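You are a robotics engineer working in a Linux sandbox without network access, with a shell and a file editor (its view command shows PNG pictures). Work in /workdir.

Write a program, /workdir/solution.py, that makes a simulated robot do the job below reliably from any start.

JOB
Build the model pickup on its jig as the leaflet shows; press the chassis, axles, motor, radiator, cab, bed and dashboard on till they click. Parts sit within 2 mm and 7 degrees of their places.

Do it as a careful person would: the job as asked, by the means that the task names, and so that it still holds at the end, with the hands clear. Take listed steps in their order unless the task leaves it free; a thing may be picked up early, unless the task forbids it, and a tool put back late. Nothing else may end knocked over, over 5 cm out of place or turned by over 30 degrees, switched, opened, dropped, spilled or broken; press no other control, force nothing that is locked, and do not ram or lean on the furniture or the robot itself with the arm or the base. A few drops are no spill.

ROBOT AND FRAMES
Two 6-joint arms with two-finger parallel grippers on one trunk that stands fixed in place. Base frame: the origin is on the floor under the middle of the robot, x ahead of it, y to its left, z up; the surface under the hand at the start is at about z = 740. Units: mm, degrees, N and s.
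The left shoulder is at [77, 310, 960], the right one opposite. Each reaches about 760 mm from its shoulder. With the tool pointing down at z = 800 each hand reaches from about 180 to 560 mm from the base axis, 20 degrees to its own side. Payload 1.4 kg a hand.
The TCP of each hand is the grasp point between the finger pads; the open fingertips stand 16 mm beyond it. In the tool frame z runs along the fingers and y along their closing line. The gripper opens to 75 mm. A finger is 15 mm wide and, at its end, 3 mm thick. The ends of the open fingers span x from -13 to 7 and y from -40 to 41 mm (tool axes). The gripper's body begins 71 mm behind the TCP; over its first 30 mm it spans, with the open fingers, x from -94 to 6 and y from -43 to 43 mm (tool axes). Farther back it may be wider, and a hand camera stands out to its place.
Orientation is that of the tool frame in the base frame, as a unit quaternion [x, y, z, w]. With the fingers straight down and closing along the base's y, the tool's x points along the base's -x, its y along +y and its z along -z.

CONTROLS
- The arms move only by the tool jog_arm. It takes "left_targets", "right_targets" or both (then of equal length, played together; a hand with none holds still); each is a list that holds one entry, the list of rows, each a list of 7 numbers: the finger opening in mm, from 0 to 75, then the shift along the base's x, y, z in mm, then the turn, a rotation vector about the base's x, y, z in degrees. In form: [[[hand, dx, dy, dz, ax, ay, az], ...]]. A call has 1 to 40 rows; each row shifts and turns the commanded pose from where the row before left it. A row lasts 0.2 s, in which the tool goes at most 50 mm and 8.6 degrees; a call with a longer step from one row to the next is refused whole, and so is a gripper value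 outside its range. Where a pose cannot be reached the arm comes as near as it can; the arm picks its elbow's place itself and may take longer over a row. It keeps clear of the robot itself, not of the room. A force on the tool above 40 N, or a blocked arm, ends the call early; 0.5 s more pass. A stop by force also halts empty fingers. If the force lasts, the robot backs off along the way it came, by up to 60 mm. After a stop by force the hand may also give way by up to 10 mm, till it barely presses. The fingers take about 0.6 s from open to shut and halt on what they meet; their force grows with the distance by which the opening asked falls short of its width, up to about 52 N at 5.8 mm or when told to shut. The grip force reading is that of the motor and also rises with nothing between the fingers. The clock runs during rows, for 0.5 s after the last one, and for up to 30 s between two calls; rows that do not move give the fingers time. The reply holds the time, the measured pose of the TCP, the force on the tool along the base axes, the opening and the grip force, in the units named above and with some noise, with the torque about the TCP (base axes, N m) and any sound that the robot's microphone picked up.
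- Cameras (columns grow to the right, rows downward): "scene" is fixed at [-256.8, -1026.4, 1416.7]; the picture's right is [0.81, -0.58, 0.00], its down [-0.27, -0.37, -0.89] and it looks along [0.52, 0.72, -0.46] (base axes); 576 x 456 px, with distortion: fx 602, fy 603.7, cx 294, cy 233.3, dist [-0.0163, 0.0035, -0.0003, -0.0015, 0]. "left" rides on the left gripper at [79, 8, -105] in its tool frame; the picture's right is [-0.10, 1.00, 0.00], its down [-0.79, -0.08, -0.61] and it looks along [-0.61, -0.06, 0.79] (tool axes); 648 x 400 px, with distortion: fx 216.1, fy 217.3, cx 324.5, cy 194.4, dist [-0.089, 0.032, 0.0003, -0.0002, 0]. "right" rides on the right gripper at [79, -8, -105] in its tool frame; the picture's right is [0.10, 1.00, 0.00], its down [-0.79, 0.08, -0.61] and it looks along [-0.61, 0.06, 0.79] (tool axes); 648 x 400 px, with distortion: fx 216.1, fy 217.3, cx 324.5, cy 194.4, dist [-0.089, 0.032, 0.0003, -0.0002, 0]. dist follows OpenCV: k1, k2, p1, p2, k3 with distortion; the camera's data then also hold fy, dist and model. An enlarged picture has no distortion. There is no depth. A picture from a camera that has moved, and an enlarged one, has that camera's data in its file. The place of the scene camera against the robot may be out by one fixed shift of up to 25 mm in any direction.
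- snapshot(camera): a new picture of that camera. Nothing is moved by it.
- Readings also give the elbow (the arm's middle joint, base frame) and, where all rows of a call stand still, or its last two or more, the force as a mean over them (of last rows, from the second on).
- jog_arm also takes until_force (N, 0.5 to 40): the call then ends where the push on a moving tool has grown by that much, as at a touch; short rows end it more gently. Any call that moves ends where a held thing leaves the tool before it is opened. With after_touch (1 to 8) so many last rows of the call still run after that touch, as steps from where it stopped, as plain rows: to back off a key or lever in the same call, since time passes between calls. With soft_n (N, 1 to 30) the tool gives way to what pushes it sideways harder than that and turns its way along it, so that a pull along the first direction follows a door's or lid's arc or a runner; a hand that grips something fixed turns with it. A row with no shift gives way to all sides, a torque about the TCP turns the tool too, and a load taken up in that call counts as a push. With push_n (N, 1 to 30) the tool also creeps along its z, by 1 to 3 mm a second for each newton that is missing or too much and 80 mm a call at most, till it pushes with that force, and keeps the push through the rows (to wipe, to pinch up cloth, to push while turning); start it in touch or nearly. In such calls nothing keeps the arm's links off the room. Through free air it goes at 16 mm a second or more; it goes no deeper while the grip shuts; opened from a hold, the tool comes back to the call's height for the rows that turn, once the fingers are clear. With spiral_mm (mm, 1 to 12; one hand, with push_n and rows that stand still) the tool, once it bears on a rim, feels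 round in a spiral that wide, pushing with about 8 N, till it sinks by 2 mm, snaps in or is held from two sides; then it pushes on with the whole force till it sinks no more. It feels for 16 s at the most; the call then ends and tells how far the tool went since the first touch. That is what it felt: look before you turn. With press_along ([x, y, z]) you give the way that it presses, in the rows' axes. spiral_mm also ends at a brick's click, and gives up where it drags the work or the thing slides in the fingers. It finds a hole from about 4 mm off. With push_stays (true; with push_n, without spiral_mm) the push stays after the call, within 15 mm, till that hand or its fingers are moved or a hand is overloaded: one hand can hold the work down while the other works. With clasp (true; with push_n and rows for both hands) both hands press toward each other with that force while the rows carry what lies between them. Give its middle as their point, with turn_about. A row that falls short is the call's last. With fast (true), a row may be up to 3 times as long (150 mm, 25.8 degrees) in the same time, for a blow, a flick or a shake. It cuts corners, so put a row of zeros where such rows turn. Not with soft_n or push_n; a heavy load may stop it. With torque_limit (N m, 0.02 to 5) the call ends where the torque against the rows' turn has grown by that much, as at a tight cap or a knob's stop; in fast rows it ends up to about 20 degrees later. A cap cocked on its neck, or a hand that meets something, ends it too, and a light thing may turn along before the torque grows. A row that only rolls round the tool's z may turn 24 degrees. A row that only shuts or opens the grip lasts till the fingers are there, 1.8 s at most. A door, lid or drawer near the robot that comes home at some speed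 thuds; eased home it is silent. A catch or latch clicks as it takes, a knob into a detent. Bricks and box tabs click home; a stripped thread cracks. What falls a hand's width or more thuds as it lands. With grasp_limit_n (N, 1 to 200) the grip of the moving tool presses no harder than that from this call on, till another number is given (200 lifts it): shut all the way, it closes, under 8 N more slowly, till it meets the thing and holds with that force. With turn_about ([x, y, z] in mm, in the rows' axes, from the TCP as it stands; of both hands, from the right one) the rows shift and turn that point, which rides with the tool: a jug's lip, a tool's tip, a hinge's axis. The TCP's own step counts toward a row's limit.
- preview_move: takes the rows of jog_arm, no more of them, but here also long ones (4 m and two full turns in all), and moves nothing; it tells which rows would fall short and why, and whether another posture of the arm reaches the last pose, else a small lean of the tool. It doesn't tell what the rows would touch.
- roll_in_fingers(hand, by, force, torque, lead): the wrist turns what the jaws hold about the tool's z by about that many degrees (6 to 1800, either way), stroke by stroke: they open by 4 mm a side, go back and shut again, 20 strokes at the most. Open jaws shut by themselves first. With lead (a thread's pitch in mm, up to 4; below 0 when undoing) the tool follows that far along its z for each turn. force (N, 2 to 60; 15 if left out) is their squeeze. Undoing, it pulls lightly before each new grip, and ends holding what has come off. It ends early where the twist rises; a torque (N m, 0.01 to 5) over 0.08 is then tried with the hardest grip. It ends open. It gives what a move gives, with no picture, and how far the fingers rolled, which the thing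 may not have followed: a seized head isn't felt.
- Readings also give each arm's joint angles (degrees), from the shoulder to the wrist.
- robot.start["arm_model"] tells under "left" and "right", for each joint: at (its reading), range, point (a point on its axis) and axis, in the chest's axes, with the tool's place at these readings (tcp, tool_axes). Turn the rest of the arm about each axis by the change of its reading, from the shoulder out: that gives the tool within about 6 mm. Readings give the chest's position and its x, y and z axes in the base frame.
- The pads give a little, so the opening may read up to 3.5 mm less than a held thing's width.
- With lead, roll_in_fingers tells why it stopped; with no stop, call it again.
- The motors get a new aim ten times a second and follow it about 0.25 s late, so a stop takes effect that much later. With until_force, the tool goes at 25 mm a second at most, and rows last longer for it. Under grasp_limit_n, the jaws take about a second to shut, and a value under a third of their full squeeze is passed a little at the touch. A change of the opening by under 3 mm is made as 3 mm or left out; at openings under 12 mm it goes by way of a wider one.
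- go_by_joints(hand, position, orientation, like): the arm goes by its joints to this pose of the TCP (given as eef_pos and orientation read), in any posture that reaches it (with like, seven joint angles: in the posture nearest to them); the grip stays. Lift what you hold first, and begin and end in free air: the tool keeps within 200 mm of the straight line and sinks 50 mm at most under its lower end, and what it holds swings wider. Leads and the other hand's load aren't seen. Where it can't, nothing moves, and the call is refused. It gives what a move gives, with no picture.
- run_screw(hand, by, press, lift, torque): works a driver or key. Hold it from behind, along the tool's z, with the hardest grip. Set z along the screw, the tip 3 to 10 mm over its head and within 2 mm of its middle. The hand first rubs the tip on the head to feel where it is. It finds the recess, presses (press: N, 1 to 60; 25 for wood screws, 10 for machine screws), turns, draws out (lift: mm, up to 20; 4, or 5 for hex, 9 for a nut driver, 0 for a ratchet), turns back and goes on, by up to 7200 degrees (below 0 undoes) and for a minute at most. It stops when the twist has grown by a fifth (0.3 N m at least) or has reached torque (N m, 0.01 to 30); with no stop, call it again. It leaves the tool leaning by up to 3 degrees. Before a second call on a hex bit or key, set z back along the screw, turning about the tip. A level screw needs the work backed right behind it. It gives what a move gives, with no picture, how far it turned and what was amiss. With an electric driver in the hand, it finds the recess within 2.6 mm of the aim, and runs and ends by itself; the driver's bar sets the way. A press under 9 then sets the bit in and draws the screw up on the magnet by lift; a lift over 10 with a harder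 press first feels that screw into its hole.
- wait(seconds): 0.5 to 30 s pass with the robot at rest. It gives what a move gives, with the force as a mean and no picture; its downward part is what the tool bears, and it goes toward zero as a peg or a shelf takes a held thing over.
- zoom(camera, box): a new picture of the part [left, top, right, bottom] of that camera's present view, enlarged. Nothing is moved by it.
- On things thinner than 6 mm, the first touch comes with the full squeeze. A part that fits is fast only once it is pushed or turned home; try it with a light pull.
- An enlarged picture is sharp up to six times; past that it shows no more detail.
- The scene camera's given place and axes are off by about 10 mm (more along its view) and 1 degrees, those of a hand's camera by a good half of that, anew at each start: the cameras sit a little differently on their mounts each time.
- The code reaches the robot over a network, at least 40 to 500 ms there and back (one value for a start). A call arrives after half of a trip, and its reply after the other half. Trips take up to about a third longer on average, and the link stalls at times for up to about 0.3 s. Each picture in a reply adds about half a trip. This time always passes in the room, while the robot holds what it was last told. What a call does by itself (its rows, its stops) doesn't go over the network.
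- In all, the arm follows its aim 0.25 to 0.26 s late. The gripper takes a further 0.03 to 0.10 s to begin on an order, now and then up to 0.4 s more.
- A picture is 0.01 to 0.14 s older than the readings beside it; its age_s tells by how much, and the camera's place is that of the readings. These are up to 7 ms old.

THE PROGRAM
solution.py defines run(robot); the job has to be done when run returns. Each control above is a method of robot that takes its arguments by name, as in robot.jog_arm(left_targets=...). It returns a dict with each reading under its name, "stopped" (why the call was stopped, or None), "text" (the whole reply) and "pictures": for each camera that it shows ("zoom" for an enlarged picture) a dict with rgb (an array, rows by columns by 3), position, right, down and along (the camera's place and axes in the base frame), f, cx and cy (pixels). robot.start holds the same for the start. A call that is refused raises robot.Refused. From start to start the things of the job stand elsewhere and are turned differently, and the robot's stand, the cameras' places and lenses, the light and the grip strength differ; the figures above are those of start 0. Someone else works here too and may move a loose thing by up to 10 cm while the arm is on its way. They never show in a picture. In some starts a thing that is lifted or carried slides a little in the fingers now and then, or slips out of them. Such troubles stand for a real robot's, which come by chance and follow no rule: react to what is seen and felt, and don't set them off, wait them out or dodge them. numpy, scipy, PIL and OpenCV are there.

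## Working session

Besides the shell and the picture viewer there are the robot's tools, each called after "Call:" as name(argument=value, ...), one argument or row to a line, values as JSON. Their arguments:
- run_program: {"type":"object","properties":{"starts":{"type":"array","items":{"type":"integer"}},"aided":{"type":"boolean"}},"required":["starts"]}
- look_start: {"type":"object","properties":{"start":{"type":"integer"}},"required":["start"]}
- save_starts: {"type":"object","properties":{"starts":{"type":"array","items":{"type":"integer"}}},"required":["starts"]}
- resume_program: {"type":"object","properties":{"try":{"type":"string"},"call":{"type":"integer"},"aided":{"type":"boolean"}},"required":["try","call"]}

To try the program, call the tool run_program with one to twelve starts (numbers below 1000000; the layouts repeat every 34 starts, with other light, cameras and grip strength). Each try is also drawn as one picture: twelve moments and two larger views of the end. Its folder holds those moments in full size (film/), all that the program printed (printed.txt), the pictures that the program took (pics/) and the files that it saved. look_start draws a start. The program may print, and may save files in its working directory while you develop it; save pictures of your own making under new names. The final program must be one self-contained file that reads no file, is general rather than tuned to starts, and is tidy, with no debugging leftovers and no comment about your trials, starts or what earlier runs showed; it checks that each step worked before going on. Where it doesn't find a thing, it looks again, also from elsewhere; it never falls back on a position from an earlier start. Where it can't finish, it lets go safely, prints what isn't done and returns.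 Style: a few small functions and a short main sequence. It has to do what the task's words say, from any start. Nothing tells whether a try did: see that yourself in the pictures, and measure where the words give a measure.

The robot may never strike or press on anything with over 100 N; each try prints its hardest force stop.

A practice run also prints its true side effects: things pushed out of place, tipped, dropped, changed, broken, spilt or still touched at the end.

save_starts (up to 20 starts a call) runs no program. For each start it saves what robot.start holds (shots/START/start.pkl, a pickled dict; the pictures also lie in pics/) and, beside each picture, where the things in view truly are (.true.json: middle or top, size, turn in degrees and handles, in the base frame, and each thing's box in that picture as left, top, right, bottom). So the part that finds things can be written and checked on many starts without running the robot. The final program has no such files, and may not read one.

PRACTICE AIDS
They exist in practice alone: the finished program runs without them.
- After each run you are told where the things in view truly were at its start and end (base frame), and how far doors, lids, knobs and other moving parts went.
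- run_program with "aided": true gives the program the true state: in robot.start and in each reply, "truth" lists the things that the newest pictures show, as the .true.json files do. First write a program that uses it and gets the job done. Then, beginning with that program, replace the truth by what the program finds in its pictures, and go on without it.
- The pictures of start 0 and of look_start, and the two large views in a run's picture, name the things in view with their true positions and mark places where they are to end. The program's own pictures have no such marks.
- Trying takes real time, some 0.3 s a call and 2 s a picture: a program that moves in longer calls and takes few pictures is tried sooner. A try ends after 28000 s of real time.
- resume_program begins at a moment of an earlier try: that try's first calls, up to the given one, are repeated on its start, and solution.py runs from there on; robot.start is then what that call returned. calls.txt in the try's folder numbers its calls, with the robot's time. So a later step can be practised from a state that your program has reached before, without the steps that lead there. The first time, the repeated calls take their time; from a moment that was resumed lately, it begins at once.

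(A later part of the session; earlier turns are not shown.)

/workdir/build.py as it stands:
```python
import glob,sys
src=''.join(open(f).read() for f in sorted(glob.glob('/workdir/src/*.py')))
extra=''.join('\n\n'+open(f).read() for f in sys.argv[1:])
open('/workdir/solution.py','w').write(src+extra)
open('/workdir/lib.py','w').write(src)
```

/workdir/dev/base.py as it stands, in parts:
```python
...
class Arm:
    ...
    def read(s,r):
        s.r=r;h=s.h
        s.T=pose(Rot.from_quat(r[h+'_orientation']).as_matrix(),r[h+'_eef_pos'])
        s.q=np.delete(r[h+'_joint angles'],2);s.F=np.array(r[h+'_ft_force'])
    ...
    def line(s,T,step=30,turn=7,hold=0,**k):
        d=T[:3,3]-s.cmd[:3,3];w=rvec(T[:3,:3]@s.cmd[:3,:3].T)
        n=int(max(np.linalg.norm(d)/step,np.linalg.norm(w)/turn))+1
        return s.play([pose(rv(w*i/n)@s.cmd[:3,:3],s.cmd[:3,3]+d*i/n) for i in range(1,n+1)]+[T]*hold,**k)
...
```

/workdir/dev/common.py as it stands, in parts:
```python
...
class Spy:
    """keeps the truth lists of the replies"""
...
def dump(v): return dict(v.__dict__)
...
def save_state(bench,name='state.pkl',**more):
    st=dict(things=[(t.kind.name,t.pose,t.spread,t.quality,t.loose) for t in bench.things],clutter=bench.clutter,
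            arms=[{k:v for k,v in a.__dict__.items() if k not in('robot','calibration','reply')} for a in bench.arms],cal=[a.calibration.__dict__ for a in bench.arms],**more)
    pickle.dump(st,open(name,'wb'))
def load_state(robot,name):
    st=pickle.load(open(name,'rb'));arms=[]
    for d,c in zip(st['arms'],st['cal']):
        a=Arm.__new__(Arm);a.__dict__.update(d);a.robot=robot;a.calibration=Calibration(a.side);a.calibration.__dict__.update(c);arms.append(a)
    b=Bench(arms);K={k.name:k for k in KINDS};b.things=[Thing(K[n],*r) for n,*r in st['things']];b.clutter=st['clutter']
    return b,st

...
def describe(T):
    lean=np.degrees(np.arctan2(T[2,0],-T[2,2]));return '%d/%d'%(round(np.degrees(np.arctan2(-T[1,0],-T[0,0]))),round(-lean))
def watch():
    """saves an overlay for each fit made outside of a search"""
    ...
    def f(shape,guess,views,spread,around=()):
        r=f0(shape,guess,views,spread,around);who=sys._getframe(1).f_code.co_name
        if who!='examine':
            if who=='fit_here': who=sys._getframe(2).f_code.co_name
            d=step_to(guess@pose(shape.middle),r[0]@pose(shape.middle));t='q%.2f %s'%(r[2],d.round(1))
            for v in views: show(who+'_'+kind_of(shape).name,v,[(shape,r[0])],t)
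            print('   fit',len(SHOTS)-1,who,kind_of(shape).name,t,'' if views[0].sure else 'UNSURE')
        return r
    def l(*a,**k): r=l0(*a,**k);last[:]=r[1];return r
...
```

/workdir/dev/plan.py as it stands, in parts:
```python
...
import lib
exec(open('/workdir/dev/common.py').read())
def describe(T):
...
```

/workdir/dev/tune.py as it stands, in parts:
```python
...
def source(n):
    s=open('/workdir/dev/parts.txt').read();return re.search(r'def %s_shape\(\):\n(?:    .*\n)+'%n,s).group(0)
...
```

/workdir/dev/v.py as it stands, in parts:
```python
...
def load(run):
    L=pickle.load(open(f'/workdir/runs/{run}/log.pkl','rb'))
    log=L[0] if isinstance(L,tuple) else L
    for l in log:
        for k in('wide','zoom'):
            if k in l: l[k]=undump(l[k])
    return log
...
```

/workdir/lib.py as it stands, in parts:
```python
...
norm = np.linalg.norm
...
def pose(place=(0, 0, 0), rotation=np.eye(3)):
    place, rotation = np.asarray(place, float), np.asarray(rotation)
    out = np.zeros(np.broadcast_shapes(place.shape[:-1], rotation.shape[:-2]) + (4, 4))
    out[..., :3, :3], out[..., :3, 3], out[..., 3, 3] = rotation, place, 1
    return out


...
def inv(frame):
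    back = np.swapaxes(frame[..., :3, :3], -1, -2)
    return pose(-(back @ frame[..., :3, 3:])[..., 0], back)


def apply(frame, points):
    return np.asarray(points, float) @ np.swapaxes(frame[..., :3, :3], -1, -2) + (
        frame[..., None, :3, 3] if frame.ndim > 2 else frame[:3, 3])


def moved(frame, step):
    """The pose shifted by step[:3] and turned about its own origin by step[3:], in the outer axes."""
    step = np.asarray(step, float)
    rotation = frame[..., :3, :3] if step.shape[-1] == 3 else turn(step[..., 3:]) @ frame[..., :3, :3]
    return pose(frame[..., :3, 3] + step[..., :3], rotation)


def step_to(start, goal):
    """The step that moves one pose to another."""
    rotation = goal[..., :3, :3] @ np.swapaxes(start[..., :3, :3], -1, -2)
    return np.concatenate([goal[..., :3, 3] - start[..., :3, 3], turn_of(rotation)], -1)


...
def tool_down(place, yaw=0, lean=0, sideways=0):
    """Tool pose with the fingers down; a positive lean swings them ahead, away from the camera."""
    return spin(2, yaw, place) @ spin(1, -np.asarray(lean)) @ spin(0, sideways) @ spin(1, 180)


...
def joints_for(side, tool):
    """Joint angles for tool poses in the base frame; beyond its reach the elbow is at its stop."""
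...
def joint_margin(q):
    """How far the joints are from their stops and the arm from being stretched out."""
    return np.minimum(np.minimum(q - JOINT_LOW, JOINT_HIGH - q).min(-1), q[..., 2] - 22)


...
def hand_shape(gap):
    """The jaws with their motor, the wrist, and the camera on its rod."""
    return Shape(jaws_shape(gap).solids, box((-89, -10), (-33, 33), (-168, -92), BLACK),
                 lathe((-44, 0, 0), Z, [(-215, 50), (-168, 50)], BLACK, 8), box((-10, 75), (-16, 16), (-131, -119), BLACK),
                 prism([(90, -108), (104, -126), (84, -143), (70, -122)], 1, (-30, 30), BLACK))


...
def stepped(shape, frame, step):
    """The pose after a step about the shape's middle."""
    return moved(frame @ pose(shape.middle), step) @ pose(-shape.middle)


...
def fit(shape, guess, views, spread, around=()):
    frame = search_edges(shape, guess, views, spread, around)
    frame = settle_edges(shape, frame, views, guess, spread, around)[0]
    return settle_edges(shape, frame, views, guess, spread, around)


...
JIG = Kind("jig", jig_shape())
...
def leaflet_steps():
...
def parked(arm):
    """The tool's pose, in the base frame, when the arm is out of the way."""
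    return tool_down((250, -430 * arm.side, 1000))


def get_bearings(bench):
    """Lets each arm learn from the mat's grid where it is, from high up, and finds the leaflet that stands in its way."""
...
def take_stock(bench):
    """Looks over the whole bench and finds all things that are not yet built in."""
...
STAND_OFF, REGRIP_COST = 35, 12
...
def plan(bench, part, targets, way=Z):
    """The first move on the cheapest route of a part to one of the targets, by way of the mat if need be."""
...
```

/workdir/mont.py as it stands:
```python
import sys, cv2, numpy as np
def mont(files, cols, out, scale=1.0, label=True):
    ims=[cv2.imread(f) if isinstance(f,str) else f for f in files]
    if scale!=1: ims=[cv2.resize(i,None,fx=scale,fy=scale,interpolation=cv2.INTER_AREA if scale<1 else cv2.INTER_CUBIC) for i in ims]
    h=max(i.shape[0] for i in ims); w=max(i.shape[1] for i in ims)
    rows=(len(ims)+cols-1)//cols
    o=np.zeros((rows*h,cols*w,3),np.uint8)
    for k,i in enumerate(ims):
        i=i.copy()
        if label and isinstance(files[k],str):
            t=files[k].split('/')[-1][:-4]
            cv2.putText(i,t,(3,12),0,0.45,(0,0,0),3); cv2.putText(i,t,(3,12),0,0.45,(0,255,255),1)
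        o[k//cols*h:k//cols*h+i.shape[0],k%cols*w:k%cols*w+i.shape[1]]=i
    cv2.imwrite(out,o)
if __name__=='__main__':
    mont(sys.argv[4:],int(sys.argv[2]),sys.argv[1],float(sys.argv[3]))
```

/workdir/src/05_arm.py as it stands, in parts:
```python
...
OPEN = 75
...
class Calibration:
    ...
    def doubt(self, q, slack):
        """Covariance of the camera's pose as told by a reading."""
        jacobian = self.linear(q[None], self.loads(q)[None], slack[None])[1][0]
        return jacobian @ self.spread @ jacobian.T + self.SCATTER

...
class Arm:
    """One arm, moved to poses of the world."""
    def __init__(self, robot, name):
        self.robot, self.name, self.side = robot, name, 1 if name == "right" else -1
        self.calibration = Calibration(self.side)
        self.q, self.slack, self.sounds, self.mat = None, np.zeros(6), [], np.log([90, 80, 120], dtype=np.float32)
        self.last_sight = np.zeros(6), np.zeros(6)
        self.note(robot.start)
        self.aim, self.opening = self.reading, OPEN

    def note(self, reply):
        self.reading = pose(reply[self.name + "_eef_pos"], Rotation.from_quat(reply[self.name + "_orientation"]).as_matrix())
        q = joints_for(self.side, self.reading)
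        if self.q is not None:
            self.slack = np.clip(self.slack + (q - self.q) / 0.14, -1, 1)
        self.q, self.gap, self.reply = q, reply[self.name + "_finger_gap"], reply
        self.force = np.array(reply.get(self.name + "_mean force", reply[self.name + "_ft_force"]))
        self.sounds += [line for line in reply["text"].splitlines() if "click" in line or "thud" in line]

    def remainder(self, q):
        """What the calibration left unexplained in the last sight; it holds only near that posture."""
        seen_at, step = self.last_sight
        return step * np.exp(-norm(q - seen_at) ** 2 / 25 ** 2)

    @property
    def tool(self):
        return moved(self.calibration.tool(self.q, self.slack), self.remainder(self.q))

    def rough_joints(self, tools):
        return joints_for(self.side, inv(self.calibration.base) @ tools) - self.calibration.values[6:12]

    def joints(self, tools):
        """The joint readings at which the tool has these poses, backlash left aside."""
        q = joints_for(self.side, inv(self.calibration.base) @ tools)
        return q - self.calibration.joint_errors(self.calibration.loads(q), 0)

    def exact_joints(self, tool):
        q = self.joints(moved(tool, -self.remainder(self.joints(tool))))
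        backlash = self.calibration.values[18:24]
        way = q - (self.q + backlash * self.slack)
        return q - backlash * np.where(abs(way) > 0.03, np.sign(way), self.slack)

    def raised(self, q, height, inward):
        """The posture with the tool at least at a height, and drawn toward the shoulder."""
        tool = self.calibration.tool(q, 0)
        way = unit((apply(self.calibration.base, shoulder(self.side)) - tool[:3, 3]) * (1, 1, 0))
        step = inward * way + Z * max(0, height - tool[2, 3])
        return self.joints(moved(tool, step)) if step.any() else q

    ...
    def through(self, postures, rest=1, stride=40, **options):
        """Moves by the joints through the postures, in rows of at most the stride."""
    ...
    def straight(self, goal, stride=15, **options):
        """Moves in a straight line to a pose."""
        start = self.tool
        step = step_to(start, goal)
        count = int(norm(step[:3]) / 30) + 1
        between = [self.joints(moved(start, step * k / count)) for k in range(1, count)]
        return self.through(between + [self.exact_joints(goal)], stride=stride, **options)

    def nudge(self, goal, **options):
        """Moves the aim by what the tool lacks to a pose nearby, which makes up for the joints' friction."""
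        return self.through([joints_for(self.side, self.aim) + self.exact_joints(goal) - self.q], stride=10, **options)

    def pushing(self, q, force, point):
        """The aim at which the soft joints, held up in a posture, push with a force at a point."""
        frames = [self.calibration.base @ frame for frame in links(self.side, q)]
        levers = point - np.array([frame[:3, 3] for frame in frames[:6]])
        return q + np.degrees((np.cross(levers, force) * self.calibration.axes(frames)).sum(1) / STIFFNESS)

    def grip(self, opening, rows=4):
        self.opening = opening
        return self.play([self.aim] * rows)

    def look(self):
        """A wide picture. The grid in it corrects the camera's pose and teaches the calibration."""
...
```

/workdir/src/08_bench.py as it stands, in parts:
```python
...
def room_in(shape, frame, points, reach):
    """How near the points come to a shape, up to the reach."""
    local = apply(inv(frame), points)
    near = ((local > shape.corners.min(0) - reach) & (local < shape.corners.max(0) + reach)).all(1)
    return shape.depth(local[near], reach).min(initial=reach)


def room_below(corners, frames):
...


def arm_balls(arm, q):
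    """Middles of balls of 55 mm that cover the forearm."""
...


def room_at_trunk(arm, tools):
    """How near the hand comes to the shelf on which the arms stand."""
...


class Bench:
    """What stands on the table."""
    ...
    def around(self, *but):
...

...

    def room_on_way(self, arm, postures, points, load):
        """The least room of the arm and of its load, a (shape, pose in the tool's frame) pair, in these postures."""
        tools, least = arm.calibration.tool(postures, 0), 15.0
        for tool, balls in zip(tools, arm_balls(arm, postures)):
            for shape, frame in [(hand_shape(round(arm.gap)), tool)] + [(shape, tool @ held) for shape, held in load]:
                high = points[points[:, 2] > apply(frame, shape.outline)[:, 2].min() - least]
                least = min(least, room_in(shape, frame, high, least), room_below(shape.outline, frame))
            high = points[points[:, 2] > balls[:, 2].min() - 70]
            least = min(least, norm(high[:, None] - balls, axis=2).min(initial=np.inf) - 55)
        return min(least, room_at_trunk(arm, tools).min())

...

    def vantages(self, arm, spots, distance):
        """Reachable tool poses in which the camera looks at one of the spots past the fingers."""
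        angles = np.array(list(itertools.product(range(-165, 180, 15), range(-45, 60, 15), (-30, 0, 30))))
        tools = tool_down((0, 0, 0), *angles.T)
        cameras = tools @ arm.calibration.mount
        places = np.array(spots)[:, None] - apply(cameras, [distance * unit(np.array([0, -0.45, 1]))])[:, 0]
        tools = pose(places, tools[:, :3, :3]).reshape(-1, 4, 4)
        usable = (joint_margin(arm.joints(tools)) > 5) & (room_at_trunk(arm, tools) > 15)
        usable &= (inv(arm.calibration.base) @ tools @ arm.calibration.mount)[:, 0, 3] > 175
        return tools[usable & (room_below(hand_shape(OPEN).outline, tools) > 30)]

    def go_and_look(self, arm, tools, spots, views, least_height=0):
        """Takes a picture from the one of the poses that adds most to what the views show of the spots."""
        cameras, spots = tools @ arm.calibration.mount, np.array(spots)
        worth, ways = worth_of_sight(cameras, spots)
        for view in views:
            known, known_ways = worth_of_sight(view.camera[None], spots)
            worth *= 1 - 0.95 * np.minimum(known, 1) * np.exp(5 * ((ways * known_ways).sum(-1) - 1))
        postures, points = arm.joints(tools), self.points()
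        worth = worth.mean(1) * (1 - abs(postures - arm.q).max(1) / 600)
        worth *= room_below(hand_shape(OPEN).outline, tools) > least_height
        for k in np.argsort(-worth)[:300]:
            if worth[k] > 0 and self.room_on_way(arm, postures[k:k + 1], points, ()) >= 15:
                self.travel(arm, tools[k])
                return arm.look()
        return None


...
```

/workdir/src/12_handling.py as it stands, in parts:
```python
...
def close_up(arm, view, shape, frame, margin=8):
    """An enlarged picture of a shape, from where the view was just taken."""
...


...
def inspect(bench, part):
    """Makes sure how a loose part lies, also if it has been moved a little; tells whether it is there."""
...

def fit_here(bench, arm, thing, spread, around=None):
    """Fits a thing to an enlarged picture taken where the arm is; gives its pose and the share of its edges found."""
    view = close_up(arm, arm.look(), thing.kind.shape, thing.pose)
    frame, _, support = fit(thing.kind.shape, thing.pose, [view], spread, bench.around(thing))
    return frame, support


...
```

```bash
cd /workdir
python - <<'E'
p='src/05_arm.py';s=open(p).read()
s=s.replace('''        self.sounds += [line for line in reply["text"].splitlines() if "click" in line or "thud" in line]
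''','''        self.clicks += sum(line.startswith("heard") and "snap" in line for line in reply["text"].splitlines())
''').replace("self.q, self.slack, self.sounds, self.mat = None, np.zeros(6), [], ","self.q, self.slack, self.clicks, self.mat = None, np.zeros(6), 0, ")
s=s.replace('''        self.aim, self.opening = self.reading, OPEN
''','''        self.aim, self.opening = self.reading, OPEN
        self.load, self.load_in_view = None, None
''')
s=s.replace('''    def rough_joints(''','''    @property
    def held(self):
        """The load's pose in the tool's frame. It is kept in the camera's, in which it was seen."""
        return self.calibration.mount @ self.load_in_view

    def hold(self, load, held):
        self.load, self.load_in_view = load, inv(self.calibration.mount) @ held

    def rough_joints(''')
open(p,'w').write(s)
p='src/08_bench.py';s=open(p).read()
i=s.index('    def room_on_way');j=s.index('    def vantages')
s=s[:i]+'''    def room_on_way(self, arm, postures, points):
        """The least room of the arm and of its load in these postures."""
        tools, least = arm.calibration.tool(postures, 0), 15.0
        shapes = [(hand_shape(round(max(arm.gap, arm.opening))), pose())] + ([(arm.load.kind.shape, arm.held)] if arm.load else [])
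        for tool, balls in zip(tools, arm_balls(arm, postures)):
            for shape, held in shapes:
                high = points[points[:, 2] > apply(tool @ held, shape.outline)[:, 2].min() - least]
                least = min(least, room_in(shape, tool @ held, high, least), room_below(shape.outline, tool @ held))
            high = points[points[:, 2] > balls[:, 2].min() - 70]
            least = min(least, norm(high[:, None] - balls, axis=2).min(initial=np.inf) - 55)
        return min(least, room_at_trunk(arm, tools).min())

    def park(self, arm):
        if norm(arm.reading[:3, 3] - parked(arm)[:3, 3]) > 50:
            self.travel_alone(arm, arm.calibration.base @ parked(arm))

    def travel(self, arm, tool):
        """Moves an arm through free air to a pose, with the other one out of the way; tells whether it got there."""
        for other in self.arms:
            if other is not arm:
                self.park(other)
        return self.travel_alone(arm, tool)

    def travel_alone(self, arm, tool):
        """Takes the lowest way that leaves room."""
        points, start, goal, ways = self.points(arm.load), arm.q, arm.exact_joints(tool), []
        needed = self.room_on_way(arm, np.array([start, goal]), points) - 1
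        for height, inward in ((0, 0), (70, 0), (100, 0), (130, 0), (170, 0), (130, 50), (170, 100), (220, 150)):
            stops = [start, *(arm.raised(q, height, inward) for q in (start, goal)), goal]
            postures = np.vstack([np.linspace(a, b, int(abs(b - a).max() / 2.5) + 2) for a, b in zip(stops, stops[1:])])
            ways.append((self.room_on_way(arm, postures, points) if joint_margin(postures).min() > 0 else -99, stops))
            if ways[-1][0] >= needed:
                break
        stops = max(ways, key=lambda way: way[0])[1]
        return arm.through([q for last, q in zip(stops, stops[1:]) if abs(q - last).max() > 0.01] or [goal], rest=2)

'''+s[j:]
s=s.replace("self.room_on_way(arm, postures[k:k + 1], points, ()) >= 15","self.room_on_way(arm, postures[k:k + 1], points) >= 15")
open(p,'w').write(s)
p='src/12_handling.py';s=open(p).read()
i=s.index('def fit_here')
s=s[:i]+'''def fit_here(bench, arm, thing, spread):
    """Fits a thing to an enlarged picture taken where the arm is; gives its pose and the share of its edges found."""
    view = close_up(arm, arm.look(), thing.kind.shape, thing.pose)
    frame, _, support = fit(thing.kind.shape, thing.pose, [view], spread, bench.around(thing))
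    return frame, support


def in_axes(frame, *sigmas):
    """A doubt given along a frame's axes, in those of the world."""
    axes = np.kron(np.eye(2), frame[:3, :3])
    return axes @ doubt(*sigmas) @ axes.T


def fit_load(bench, arm, *sigmas):
    """Fits the load to an enlarged picture, with doubts along the tool's axes; gives its pose in the tool's frame."""
    wide, shape = arm.look(), arm.load.kind.shape
    view = close_up(arm, wide, shape, arm.tool @ arm.held)
    frame, _, support = fit(shape, arm.tool @ arm.held, [view], in_axes(arm.tool, *sigmas), bench.around(arm.load))
    return inv(arm.tool) @ frame, support


# ---------------------------------------------------------------- handling parts

def let_go(arm, opening):
    """Opens the fingers and draws them back."""
    arm.grip(opening, 1)
    arm.load = None
    arm.straight(arm.tool @ pose(-STAND_OFF * Z), stride=10)


def pick(bench, part, move):
    """Takes a part up; tells whether it is in the fingers."""
    arm, part.pose = move.arm, move.source
    arm.opening = move.openings[0]
    bench.travel(arm, part.pose @ move.grip @ pose(-STAND_OFF * Z))
    frame, support = fit_here(bench, arm, part, doubt(1, 1, 0.3, 0.5, 0.5, 1))
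    if support < 0.45 or norm(frame[:3, 3] - part.pose[:3, 3]) > 3:
        return False
    part.pose = frame
    arm.straight(part.pose @ move.grip @ pose(-5 * Z), stride=8, rest=2)
    arm.nudge(part.pose @ move.grip, rest=2)
    arm.grip(0, 1)
    off = step_to(pose(), inv(arm.tool) @ part.pose @ move.grip) * (1, 0, 1, 0, 1, 0)
    arm.hold(part, moved(pose(), off) @ inv(move.grip))
    if abs(arm.gap - move.width + 1) > 3:
        let_go(arm, move.openings[0])
        return False
    arm.hold(part, fit_load(bench, arm, 0.4, 0.8, 0.4, 0.7, 0.7, 1)[0])
    return arm.straight(moved(arm.tool, STAND_OFF * Z))


def set_down(bench, move):
    """Leaves the load on the mat."""
    arm, part = move.arm, move.arm.load
    target = moved(move.target, -room_below(part.kind.shape.outline, move.target) * Z)
    bench.travel(arm, moved(target, 25 * Z) @ inv(arm.held))
    fit_load(bench, arm, 1.5, 0.2, 1.5, 0.3, 3, 0.3)
    arm.straight(moved(target, 5 * Z) @ inv(arm.held), stride=8, rest=2)
    arm.nudge(moved(target, -0.5 * Z) @ inv(arm.held), rest=2)
    part.pose = arm.tool @ arm.held
    let_go(arm, move.openings[1])
    part.pose = settled(part.kind, part.pose)


def settled(kind, frame):
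    """The pose in which a part comes to rest when it is let go in this one."""
    rests = np.array([rest for rest, _ in kind.rests])[:, None] @ kind.turns
    up = max(rests[..., 2, :3].reshape(-1, 3), key=lambda up: up @ frame[2, :3])
    frame = stepped(kind.shape, frame, np.r_[0, 0, 0, Rotation.align_vectors([Z], [frame[:3, :3] @ up])[0].as_rotvec(degrees=True)])
    return moved(frame, -room_below(kind.shape.outline, frame) * Z)


def press(arm, force, way, point):
    """Pushes against the way, ever harder up to the force or till something clicks; then eases off."""
    posture, clicks = arm.q, arm.clicks
    for stage in np.arange(force, 0, -6)[::-1]:
        if arm.clicks == clicks:
            arm.through([arm.pushing(posture, -stage * way, point)], stride=8, rest=1)
    arm.through([posture], stride=15, rest=1)
    return arm.clicks > clicks


def mount(bench, slot, move, way):
    """Puts the load into its slot; tells whether it went in."""
    arm, part = move.arm, move.arm.load

    def tool_at(height):
        return moved(move.target, height * way) @ inv(arm.held)

    bench.travel(arm, tool_at(slot.depth + 16))
    fit_load(bench, arm, 1.5, 0.2, 1.5, 0.3, 3, 0.3)
    arm.straight(tool_at(slot.depth + 6), stride=5, rest=2)
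    arm.look()
    for height in (slot.depth + 1, *np.arange(slot.depth - 3, -2, -4)):
        arm.nudge(tool_at(height), rest=2)
        print("   down", height, step_to(tool_at(0), arm.tool), arm.force)
    clicked = press(arm, 34 if slot.clicks else 10, way, move.target[:3, 3])
    arm.look()
    print("   pressed", clicked, step_to(tool_at(0), arm.tool), arm.force)
    let_go(arm, move.openings[1])
    part.pose, part.loose = move.target, False
    fit_here(bench, arm, part, doubt(1, 1, 1, 1, 1, 1))
    return True
'''
open(p,'w').write(s)
p='dev/common.py';s=open(p).read()
s=s.replace("a.robot=robot;","a.robot=robot;a.clicks=0;a.load=None;")
s=s.replace("if k not in('robot','calibration','reply')","if k not in('robot','calibration','reply','load')")
s=s.replace("if who=='fit_here': who","if who in('fit_here','fit_load'): who")
open(p,'w').write(s)
E
cat > dev/x9.py <<'E'
import json
ARG=json.load(open('/workdir/dev/arg.json'))
def run(robot):
    robot=Spy(robot);watch()
    if ARG['state']: b,st=load_state(robot,'/workdir/runs/'+ARG['state']);robot.n=st['calls']
    else:
        b=Bench([Arm(robot,'right'),Arm(robot,'left')]);get_bearings(b);take_stock(b);st={}
    jig=[t for t in b.things if t.kind is JIG][0]
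    if not st.get('step'): inspect(b,jig)
    for n,slot in enumerate(leaflet_steps()):
        if n<st.get('step',0) or n in ARG.get('skip',[]): continue
        if n>ARG['last']: break
        save_state(b,'state%d.pkl'%n,calls=robot.n,step=n);print('STEP',n,slot.kind.name,'call',robot.n)
        goal=jig.pose@slot.place;way=jig.pose[:3,:3]@slot.way
        part=min((t for t in b.things if t.kind is slot.kind and t.loose),key=lambda t:norm(t.middle-goal[:3,3]))
        for hop in range(4):
            if not inspect(b,part): break
            m=plan(b,part,goal@slot.kind.turns,way)
            if m is None: print('NO PLAN');break
            print('  ',m.arm.name,m.width,m.openings,describe(m.source@m.grip),describe(m.target@m.grip),m.last)
            if not pick(b,part,m): print('   no pick',m.arm.gap,m.arm.reply['stopped']);continue
            print('   gap',m.arm.gap,'held',step_to(pose(),m.arm.held@m.grip).round(1))
            if m.last: mount(b,slot,m,way);break
            set_down(b,m)
    save_state(b,'state%d.pkl'%n,calls=robot.n,step=n);print('END',n,'call',robot.n)
E
echo '{"state":"013_start11/state.pkl","last":6}' > dev/arg.json; python build.py dev/common.py dev/x9.py
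```

```text
(no output)
```

Call:
resume_program(
  try="013_start11",
  call=77,
)

```text
start 11: the program ran to its end; ended at 422 s after 223 calls; force stops 0; side effects: none; picture: runs/019_start11/film.png
truly, at the start (base frame, mm): chrome truck bumper middle [282.0, 311.0, 754.0], turned 118.0 degrees; whitewall wheel middle [384.0, 311.0, 773.0], turned -90.0 degrees; whitewall wheel middle [430.0, 311.0, 773.0], turned -90.0 degrees; chrome truck bumper middle [302.0, 177.0, 754.0], turned -106.0 degrees; whitewall wheel middle [476.0, 311.0, 773.0], turned -90.0 degrees; whitewall wheel middle [522.0, 311.0, 773.0], turned -90.0 degrees; tan bucket seat middle [249.0, -246.0, 763.0], turned -165.0 degrees; tan bucket seat middle [521.0, 39.0, 763.0], turned -59.0 degrees; chrome windshield middle [398.0, -224.0, 761.0], turned -111.0 degrees; chrome roll bar middle [254.0, -293.0, 769.0], turned 125.0 degrees; white fuel tank middle [319.0, -311.0, 760.0], turned 2.0 degrees; black chassis middle [323.0, 10.0, 754.0], turned -90.0 degrees; gray axle middle [372.0, -28.0, 751.0], turned -176.0 degrees; gray axle middle [472.0, 175.0, 751.0], turned 14.0 degrees; yellow truck motor middle [383.0, 205.0, 765.0], turned -90.0 degrees; chrome radiator shell middle [264.0, 28.0, 753.0], turned -141.0 degrees
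truly, at the end (base frame, mm): chrome truck bumper middle [282.0, 311.0, 754.0], turned 118.0 degrees; whitewall wheel middle [404.0, -58.0, 769.0], turned 8.0 degrees; whitewall wheel middle [403.0, 142.0, 761.0], turned -78.0 degrees; chrome truck bumper middle [302.0, 177.0, 754.0], turned -106.0 degrees; whitewall wheel middle [546.0, 109.0, 754.0], turned -72.0 degrees; whitewall wheel middle [522.0, -76.0, 754.0], turned -68.0 degrees; tan bucket seat middle [249.0, -246.0, 763.0], turned -165.0 degrees; tan bucket seat middle [521.0, 39.0, 763.0], turned -59.0 degrees; chrome windshield middle [398.0, -224.0, 761.0], turned -111.0 degrees; chrome roll bar middle [254.0, -293.0, 769.0], turned 125.0 degrees; white fuel tank middle [319.0, -311.0, 760.0], turned 2.0 degrees; black chassis middle [377.0, 3.0, 764.0], turned -90.0 degrees; gray axle middle [372.0, -28.0, 751.0], turned -176.0 degrees; gray axle middle [452.0, 116.0, 752.0], turned -84.0 degrees; yellow truck motor middle [383.0, 205.0, 765.0], turned -90.0 degrees; chrome radiator shell middle [264.0, 28.0, 753.0], turned -141.0 degrees
STEP 4 wheel call 201
   inspect 23 wheel True q0.69 [ 0.3  1.9  0.7  0.  -1.1 -3.9]
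   left 46 (60, 60) 0/10 0/10 True
   fit 24 pick wheel q0.83 [-0.2  0.  -0.   0.  -0.3  0.3] 
   fit 25 pick wheel q0.86 [ 0.   0.5 -0.  -0.   0.2  0. ] 
   gap 44.8 held [-0.2  0.5  0.7 -0.   0.3 -0. ]
   fit 26 mount wheel q0.89 [-0.   0.  -0.   0.   0.3 -0. ] 
   down 17 [16.3   0.75 -0.15  0.07  0.09  0.31] [ 8.23 -2.61 -0.93]
   down 13 [12.42  0.21  0.13 -0.02 -0.25 -0.02] [ 6.61 -2.37 -0.53]
   down 9 [ 9.53 -0.03  0.7   0.12  0.2  -0.03] [-0.01  0.46 -0.59]
   down 5 [ 3.85  0.24 -1.96  0.12  0.28 -0.03] [ 8.52 -3.3  -0.8 ]
   down 1 [ 2.42  0.01  1.23 -0.12 -0.28 -0.04] [ 3.98 -1.59 -1.37]
   pressed False [-0.5  -4.02 -0.9  -0.01  0.55 -0.58] [-7.   2.6 -1. ]
   fit 27 mount wheel q0.15 [ 1.  -0.5  0.3  0.   0.4 -0. ] 
STEP 5 wheel call 234
   inspect 29 wheel True q0.84 [-2.3  1.8  0.4  0.3 -1.   1.5]
   left 46 (60, 60) 1/0 0/0 True
   fit 30 pick wheel q0.81 [-0.1  0.   0.1 -0.  -0.3  0. ] 
   fit 31 pick wheel q0.82 [ 0.1  0.4  0.4  0.  -0.1  0.1] 
   gap 44.8 held [-0.4  0.4 -0.5 -0.   0.2 -0.1]
   fit 32 mount wheel q0.85 [-0.2  0.1  0.4  0.  -0.3 -0. ] 
   down 17 [-16.89  -0.4    0.24   0.02   0.15   0.19] [-7.11  5.26 -0.06]
   down 13 [-12.63  -0.19  -0.36  -0.2    0.07   0.32] [-5.34  3.78  0.16]
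   down 9 [-9.3  -0.46 -0.1  -0.07  0.1  -0.38] [-3.38  2.04 -0.22]
   down 5 [-4.7  -0.5   0.36 -0.21 -0.16 -0.01] [-5.99  4.53  0.15]
   down 1 [-1.92  0.33 -0.13  0.21  0.11  0.06] [-6.71  4.63 -0.53]
   pressed False [ 0.5   3.43 -0.05  0.33 -0.08  0.07] [-8.3  5.7  0. ]
   fit 33 mount wheel q0.14 [-0.7 -2.2  0.7 -0.   0.3  0. ] 
STEP 6 wheel call 267
   inspect 35 wheel True q0.74 [-3.7  1.3  1.3 -0.2  0.2 -0.9]
   left 46 (60, 60) 0/20 5/20 True
   fit 36 pick wheel q0.85 [-0.2  0.2 -0.1  0.  -0.1  0.1] 
   fit 37 pick wheel q0.88 [ 0.7  0.4  0.1 -0.  -0.3  0. ] 
   gap 44.8 held [ 0.7  0.4 -0.8  0.  -0.2 -0. ]
   fit 38 mount wheel q0.91 [ 0.2 -0.1 -0.2  0.   0.2 -0.1] 
   down 17 [16.7   0.76  0.62 -0.24 -0.15  0.02] [ 8.06 -5.47 -0.99]
   down 13 [13.    0.44  2.63  0.02  0.07 -0.09] [-1.57  1.59 -0.96]
   down 9 [ 9.12  0.26 -2.56  0.1   0.4   0.  ] [ 6.88 -4.82 -0.84]
   down 5 [ 3.27 -0.17  0.89  0.01 -0.21 -0.16] [ 7.96 -5.58 -0.76]
   down 1 [ 1.77  0.02  1.22  0.07 -0.15  0.2 ] [ 5.61 -3.92 -0.75]
   pressed False [-2.76 -1.37 -4.37  0.44  0.59 -0.48] [-4.3  3.2 -0.3]
   fit 39 mount wheel q0.18 [ 0.3 -0.8  0.6  0.  -0.2  0.1] 
END 7 call 300
```

```bash
cd /workdir/runs/019_start11 && head -52 printed.txt | cut -c1-110; python ../../mont.py ../../m.png 3 0.7 006*.jpg 007*.jpg 010*.jpg 013*.jpg 018*.jpg 021*.jpg
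```

```text
   inspect 1 jig True q0.75 [ 0.3  0.2 -0.1 -0.2  0.2 -0.1]
STEP 0 chassis call 83
   inspect 3 chassis True q0.79 [ 0.2  0.3  0.2  0.1 -0.1 -0.1]
   left 43.6 (52, 58) -90/10 -90/10 True
   fit 4 pick chassis q0.79 [-0.4 -0.6  0.   0.   0.  -0. ] 
   fit 5 pick chassis q0.75 [ 0.3 -0.3  0.3  0.  -0.   0.1] 
   gap 43.1 held [ 1.3  0.3  0.6 -0.   0.3 -0.1]
   fit 6 mount chassis q0.26 [ 0.1 -1.8 -0.2 -1.5 -0.  -0.3] 
   down 7 [ 0.25 -0.71  9.13  0.04 -0.21 -0.34] [-0.33  0.48  1.15]
   down 3 [-0.62  0.78  1.09 -0.04  0.22 -0.03] [-1.28  0.45  0.51]
   down -1 [ 0.32 -0.29 -0.27 -0.13  0.12 -0.04] [-1.04  0.77  0.88]
   pressed False [-2.31  0.52 -5.39  0.28  0.72 -0.25] [ 2.2 -1.3  0.3]
   fit 7 mount chassis q0.24 [ 3.  -1.8  1.5 -1.  -0.2  0.2] 
STEP 1 axle call 119
   inspect 9 axle True q0.79 [ 0.5  0.3 -0.6  0.1 -1.1 -0.2]
   left 11.8 (26, 17) -76/10 0/10 True
   fit 10 pick axle q0.74 [ 0.2 -0.  -0.  -0.   0.1  0.4] 
   fit 11 pick axle q0.69 [ 0.4 -0.7  0.6 -0.4  0.  -0.5] 
   gap 11.2 held [-0.3  0.3 -1.2  0.2 -0.2  0.5]
   fit 12 mount axle q0.70 [ 0.1 -0.  -1.3  0.   0.3  0.1] 
   down 7 [-0.98 -0.21  5.53  0.13  0.07  0.15] [-1.64  1.4   0.75]
   down 3 [-0.12 -0.42  3.72  0.02 -0.04  0.2 ] [-2.61  0.91  0.54]
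   down -1 [ 1.04 -0.92 -0.18 -0.1  -0.27  0.18] [ 0.14 -0.4   1.64]
   pressed False [-1.48  1.15 -4.74  0.26  0.37 -0.01] [ 7.1 -3.2 -2. ]
   fit 13 mount axle q0.32 [-1.   0.9 -0.4  0.1  0.4 -0.1] 
STEP 2 axle call 154
   inspect 15 axle False q0.46 [-15.7  66.5  -0.3   1.9   0.8 178.6]
STEP 3 wheel call 168
   inspect 17 wheel True q0.84 [ 0.3 -0.   0.5 -0.2 -0.7  0. ]
   left 46 (60, 60) 0/0 0/0 True
   fit 18 pick wheel q0.83 [-0.1  0.4  0.2 -0.  -0.1  0.1] 
   fit 19 pick wheel q0.83 [-0.1  0.4  0.1  0.  -0.  -0.5] 
   gap 44.8 held [-1.   0.4 -2.3 -0.   0.1  0.5]
   fit 20 mount wheel q0.84 [-0.1  0.   0.2 -0.  -0.2 -0. ] 
   down 17 [-16.47   2.06   0.04  -0.11   0.04   0.25] [-4.92  1.57  0.25]
   down 13 [-12.37   0.05  -0.48   0.09   0.16   0.11] [-6.08  3.03  0.24]
   down 9 [-9.29 -0.69  0.55  0.08 -0.05 -0.05] [-2.22  0.47 -0.03]
   down 5 [-5.74 -0.22  0.56  0.09 -0.15 -0.09] [-5.76  2.13  0.5 ]
   down 1 [-1.86 -0.53 -0.96  0.09 -0.15 -0.09] [-4.58  1.35 -0.02]
   pressed False [ 1.99  3.51 -0.04  0.11 -0.5   0.3 ] [-0.2  0.1 -0.2]
   fit 21 mount wheel q0.14 [ 1.4  0.7  0.7  0.  -0.6  0.2] 
STEP 4 wheel call 201
   inspect 23 wheel True q0.69 [ 0.3  1.9  0.7  0.  -1.1 -3.9]
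   left 46 (60, 60) 0/10 0/10 True
   fit 24 pick wheel q0.83 [-0.2  0.  -0.   0.  -0.3  0.3] 
   fit 25 pick wheel q0.86 [ 0.   0.5 -0.  -0.   0.2  0. ] 
   gap 44.8 held [-0.2  0.5  0.7 -0.   0.3 -0. ]
   fit 26 mount wheel q0.89 [-0.   0.  -0.   0.   0.3 -0. ] 
   down 17 [16.3   0.75 -0.15  0.07  0.09  0.31] [ 8.23 -2.61 -0.93]
   down 13 [12.42  0.21  0.13 -0.02 -0.25 -0.02] [ 6.61 -2.37 -0.53]
   down 9 [ 9.53 -0.03  0.7   0.12  0.2  -0.03] [-0.01  0.46 -0.59]
   down 5 [ 3.85  0.24 -1.96  0.12  0.28 -0.03] [ 8.52 -3.3  -0.8 ]
```

View /workdir/m.png

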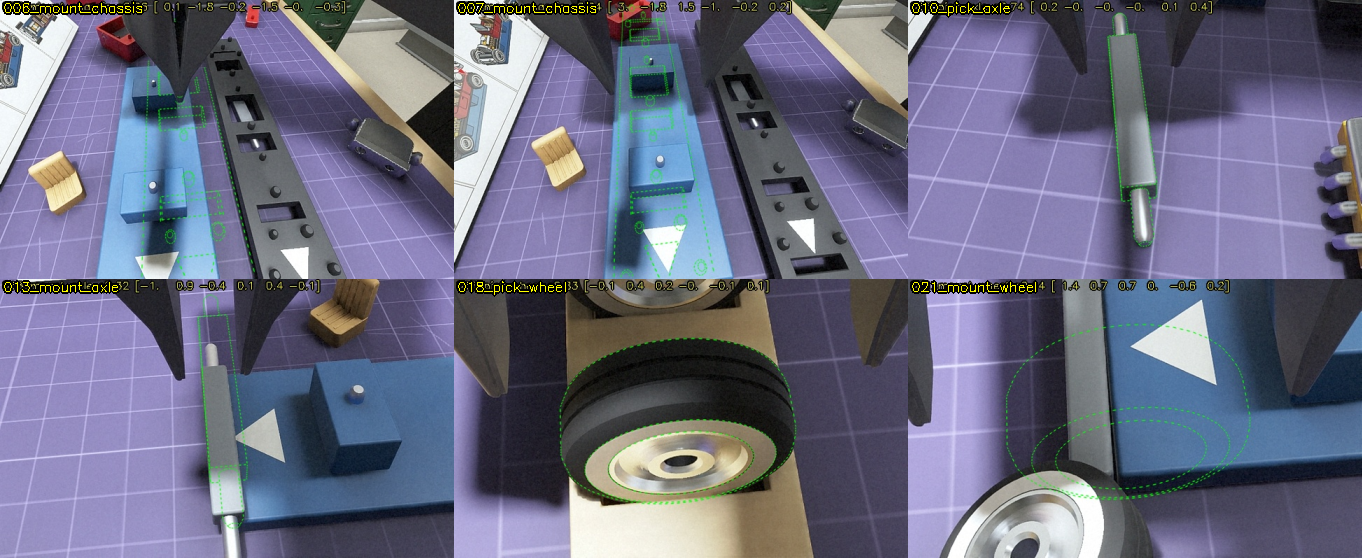

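```bash
cd /workdir && cat > dev/x10.py <<'E'
def run(robot):
    robot=Spy(robot);b,st=load_state(robot,'/workdir/runs/013_start11/state.pkl');R,L=b.arms;rng=np.random.default_rng(0);log=[]
    for a,T in ((L,tool_down((200,80,90),0,10)),(R,tool_down((240,-80,90),60,10))):
        b.travel(a,T);aim0=aim=joints_for(a.side,a.aim);way=np.ones(6)
        for k in range(90):
            way=np.where(rng.random(6)<.3,-way,way);way=np.where(abs(aim-aim0)>3,-np.sign(aim-aim0),way)
            d=way*rng.choice([0,.1,.2,.4,.8],6);n=rng.choice([1,2,4]);rest=rng.choice([0,2])
            qs=[aim+d*(i+1)/n for i in range(n)];q0=a.q;a.through(qs,rest=rest);aim=qs[-1]
            log.append((a.side,n,rest,d,aim,q0,a.q,a.reply[a.name+'_joint angles']))
        print(a.reply[a.name+'_eef_pos'],a.reply[a.name+'_orientation'],a.reply[a.name+'_joint angles'])
    pickle.dump(log,open('log.pkl','wb'))
E
python build.py dev/common.py dev/x10.py
```

```text
(no output)
```

Call:
resume_program(
  try="013_start11",
  call=77,
)

```text
start 11: the program ran to its end; ended at 377 s after 183 calls; force stops 0; side effects: none; picture: runs/020_start11/film.png
truly, at the start (base frame, mm): chrome truck bumper middle [282.0, 311.0, 754.0], turned 118.0 degrees; whitewall wheel middle [384.0, 311.0, 773.0], turned -90.0 degrees; whitewall wheel middle [430.0, 311.0, 773.0], turned -90.0 degrees; chrome truck bumper middle [302.0, 177.0, 754.0], turned -106.0 degrees; whitewall wheel middle [476.0, 311.0, 773.0], turned -90.0 degrees; whitewall wheel middle [522.0, 311.0, 773.0], turned -90.0 degrees; tan bucket seat middle [249.0, -246.0, 763.0], turned -165.0 degrees; tan bucket seat middle [521.0, 39.0, 763.0], turned -59.0 degrees; chrome windshield middle [398.0, -224.0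, 761.0], turned -111.0 degrees; chrome roll bar middle [254.0, -293.0, 769.0], turned 125.0 degrees; white fuel tank middle [319.0, -311.0, 760.0], turned 2.0 degrees; black chassis middle [323.0, 10.0, 754.0], turned -90.0 degrees; gray axle middle [372.0, -28.0, 751.0], turned -176.0 degrees; gray axle middle [472.0, 175.0, 751.0], turned 14.0 degrees; yellow truck motor middle [383.0, 205.0, 765.0], turned -90.0 degrees; chrome radiator shell middle [264.0, 28.0, 753.0], turned -141.0 degrees
truly, at the end (base frame, mm): chrome truck bumper middle [282.0, 311.0, 754.0], turned 118.0 degrees; whitewall wheel middle [384.0, 311.0, 773.0], turned -90.0 degrees; whitewall wheel middle [430.0, 311.0, 773.0], turned -90.0 degrees; chrome truck bumper middle [302.0, 177.0, 754.0], turned -106.0 degrees; whitewall wheel middle [476.0, 311.0, 773.0], turned -90.0 degrees; whitewall wheel middle [522.0, 311.0, 773.0], turned -90.0 degrees; tan bucket seat middle [249.0, -246.0, 763.0], turned -165.0 degrees; tan bucket seat middle [521.0, 39.0, 763.0], turned -59.0 degrees; chrome windshield middle [398.0, -224.0, 761.0], turned -111.0 degrees; chrome roll bar middle [254.0, -293.0, 769.0], turned 125.0 degrees; white fuel tank middle [319.0, -311.0, 760.0], turned 2.0 degrees; black chassis middle [323.0, 10.0, 754.0], turned -90.0 degrees; gray axle middle [372.0, -28.0, 751.0], turned -176.0 degrees; gray axle middle [472.0, 175.0, 751.0], turned 14.0 degrees; yellow truck motor middle [383.0, 205.0, 765.0], turned -90.0 degrees; chrome radiator shell middle [264.0, 28.0, 753.0], turned -141.0 degrees
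[438.1, 56.3, 857.8] [0.046, 0.991, -0.048, 0.115] [30.9, 38.7, 0.0, 80.0, 47.0, 91.4, 25.5]
[456.7, -71.8, 816.1] [-0.536, 0.841, 0.042, 0.062] [31.1, 50.0, 0.0, 69.7, 53.3, 85.0, -33.6]
```

```bash
cd /workdir/dev && cat > fr.py <<'E'
import pickle,numpy as np,cv2,sys
sys.path.insert(0,'/workdir');from mont import mont
log=pickle.load(open('/workdir/runs/020_start11/log.pkl','rb'));ims=[]
for side in(-1,1):
  L=[l for l in log if l[0]==side]
  for j in range(6):
    im=np.full((250,250,3),255,np.uint8);P=lambda x,y:(int(125+x*100),int(125-y*130))
    for g in np.arange(-1,1.1,.2): cv2.line(im,P(-2,g),P(2,g),(225,)*3);cv2.line(im,P(g,-2),P(g,2),(225,)*3)
    cv2.line(im,P(-2,0),P(2,0),(0,0,0));cv2.line(im,P(0,-2),P(0,2),(0,0,0))
    for s,n,rest,d,aim,q0,q1,_ in L: cv2.circle(im,P(q1[j]-q0[j],aim[j]-q1[j]),2,{1:(0,0,255),2:(0,160,0),4:(255,0,0)}[n],-1 if rest else 1)
    cv2.putText(im,'%d j%d'%(side,j),(3,14),0,.5,(0,0,0));ims.append(im)
mont(ims,6,'../m.png',1)
E
python fr.py
```

```text
(no output)
```

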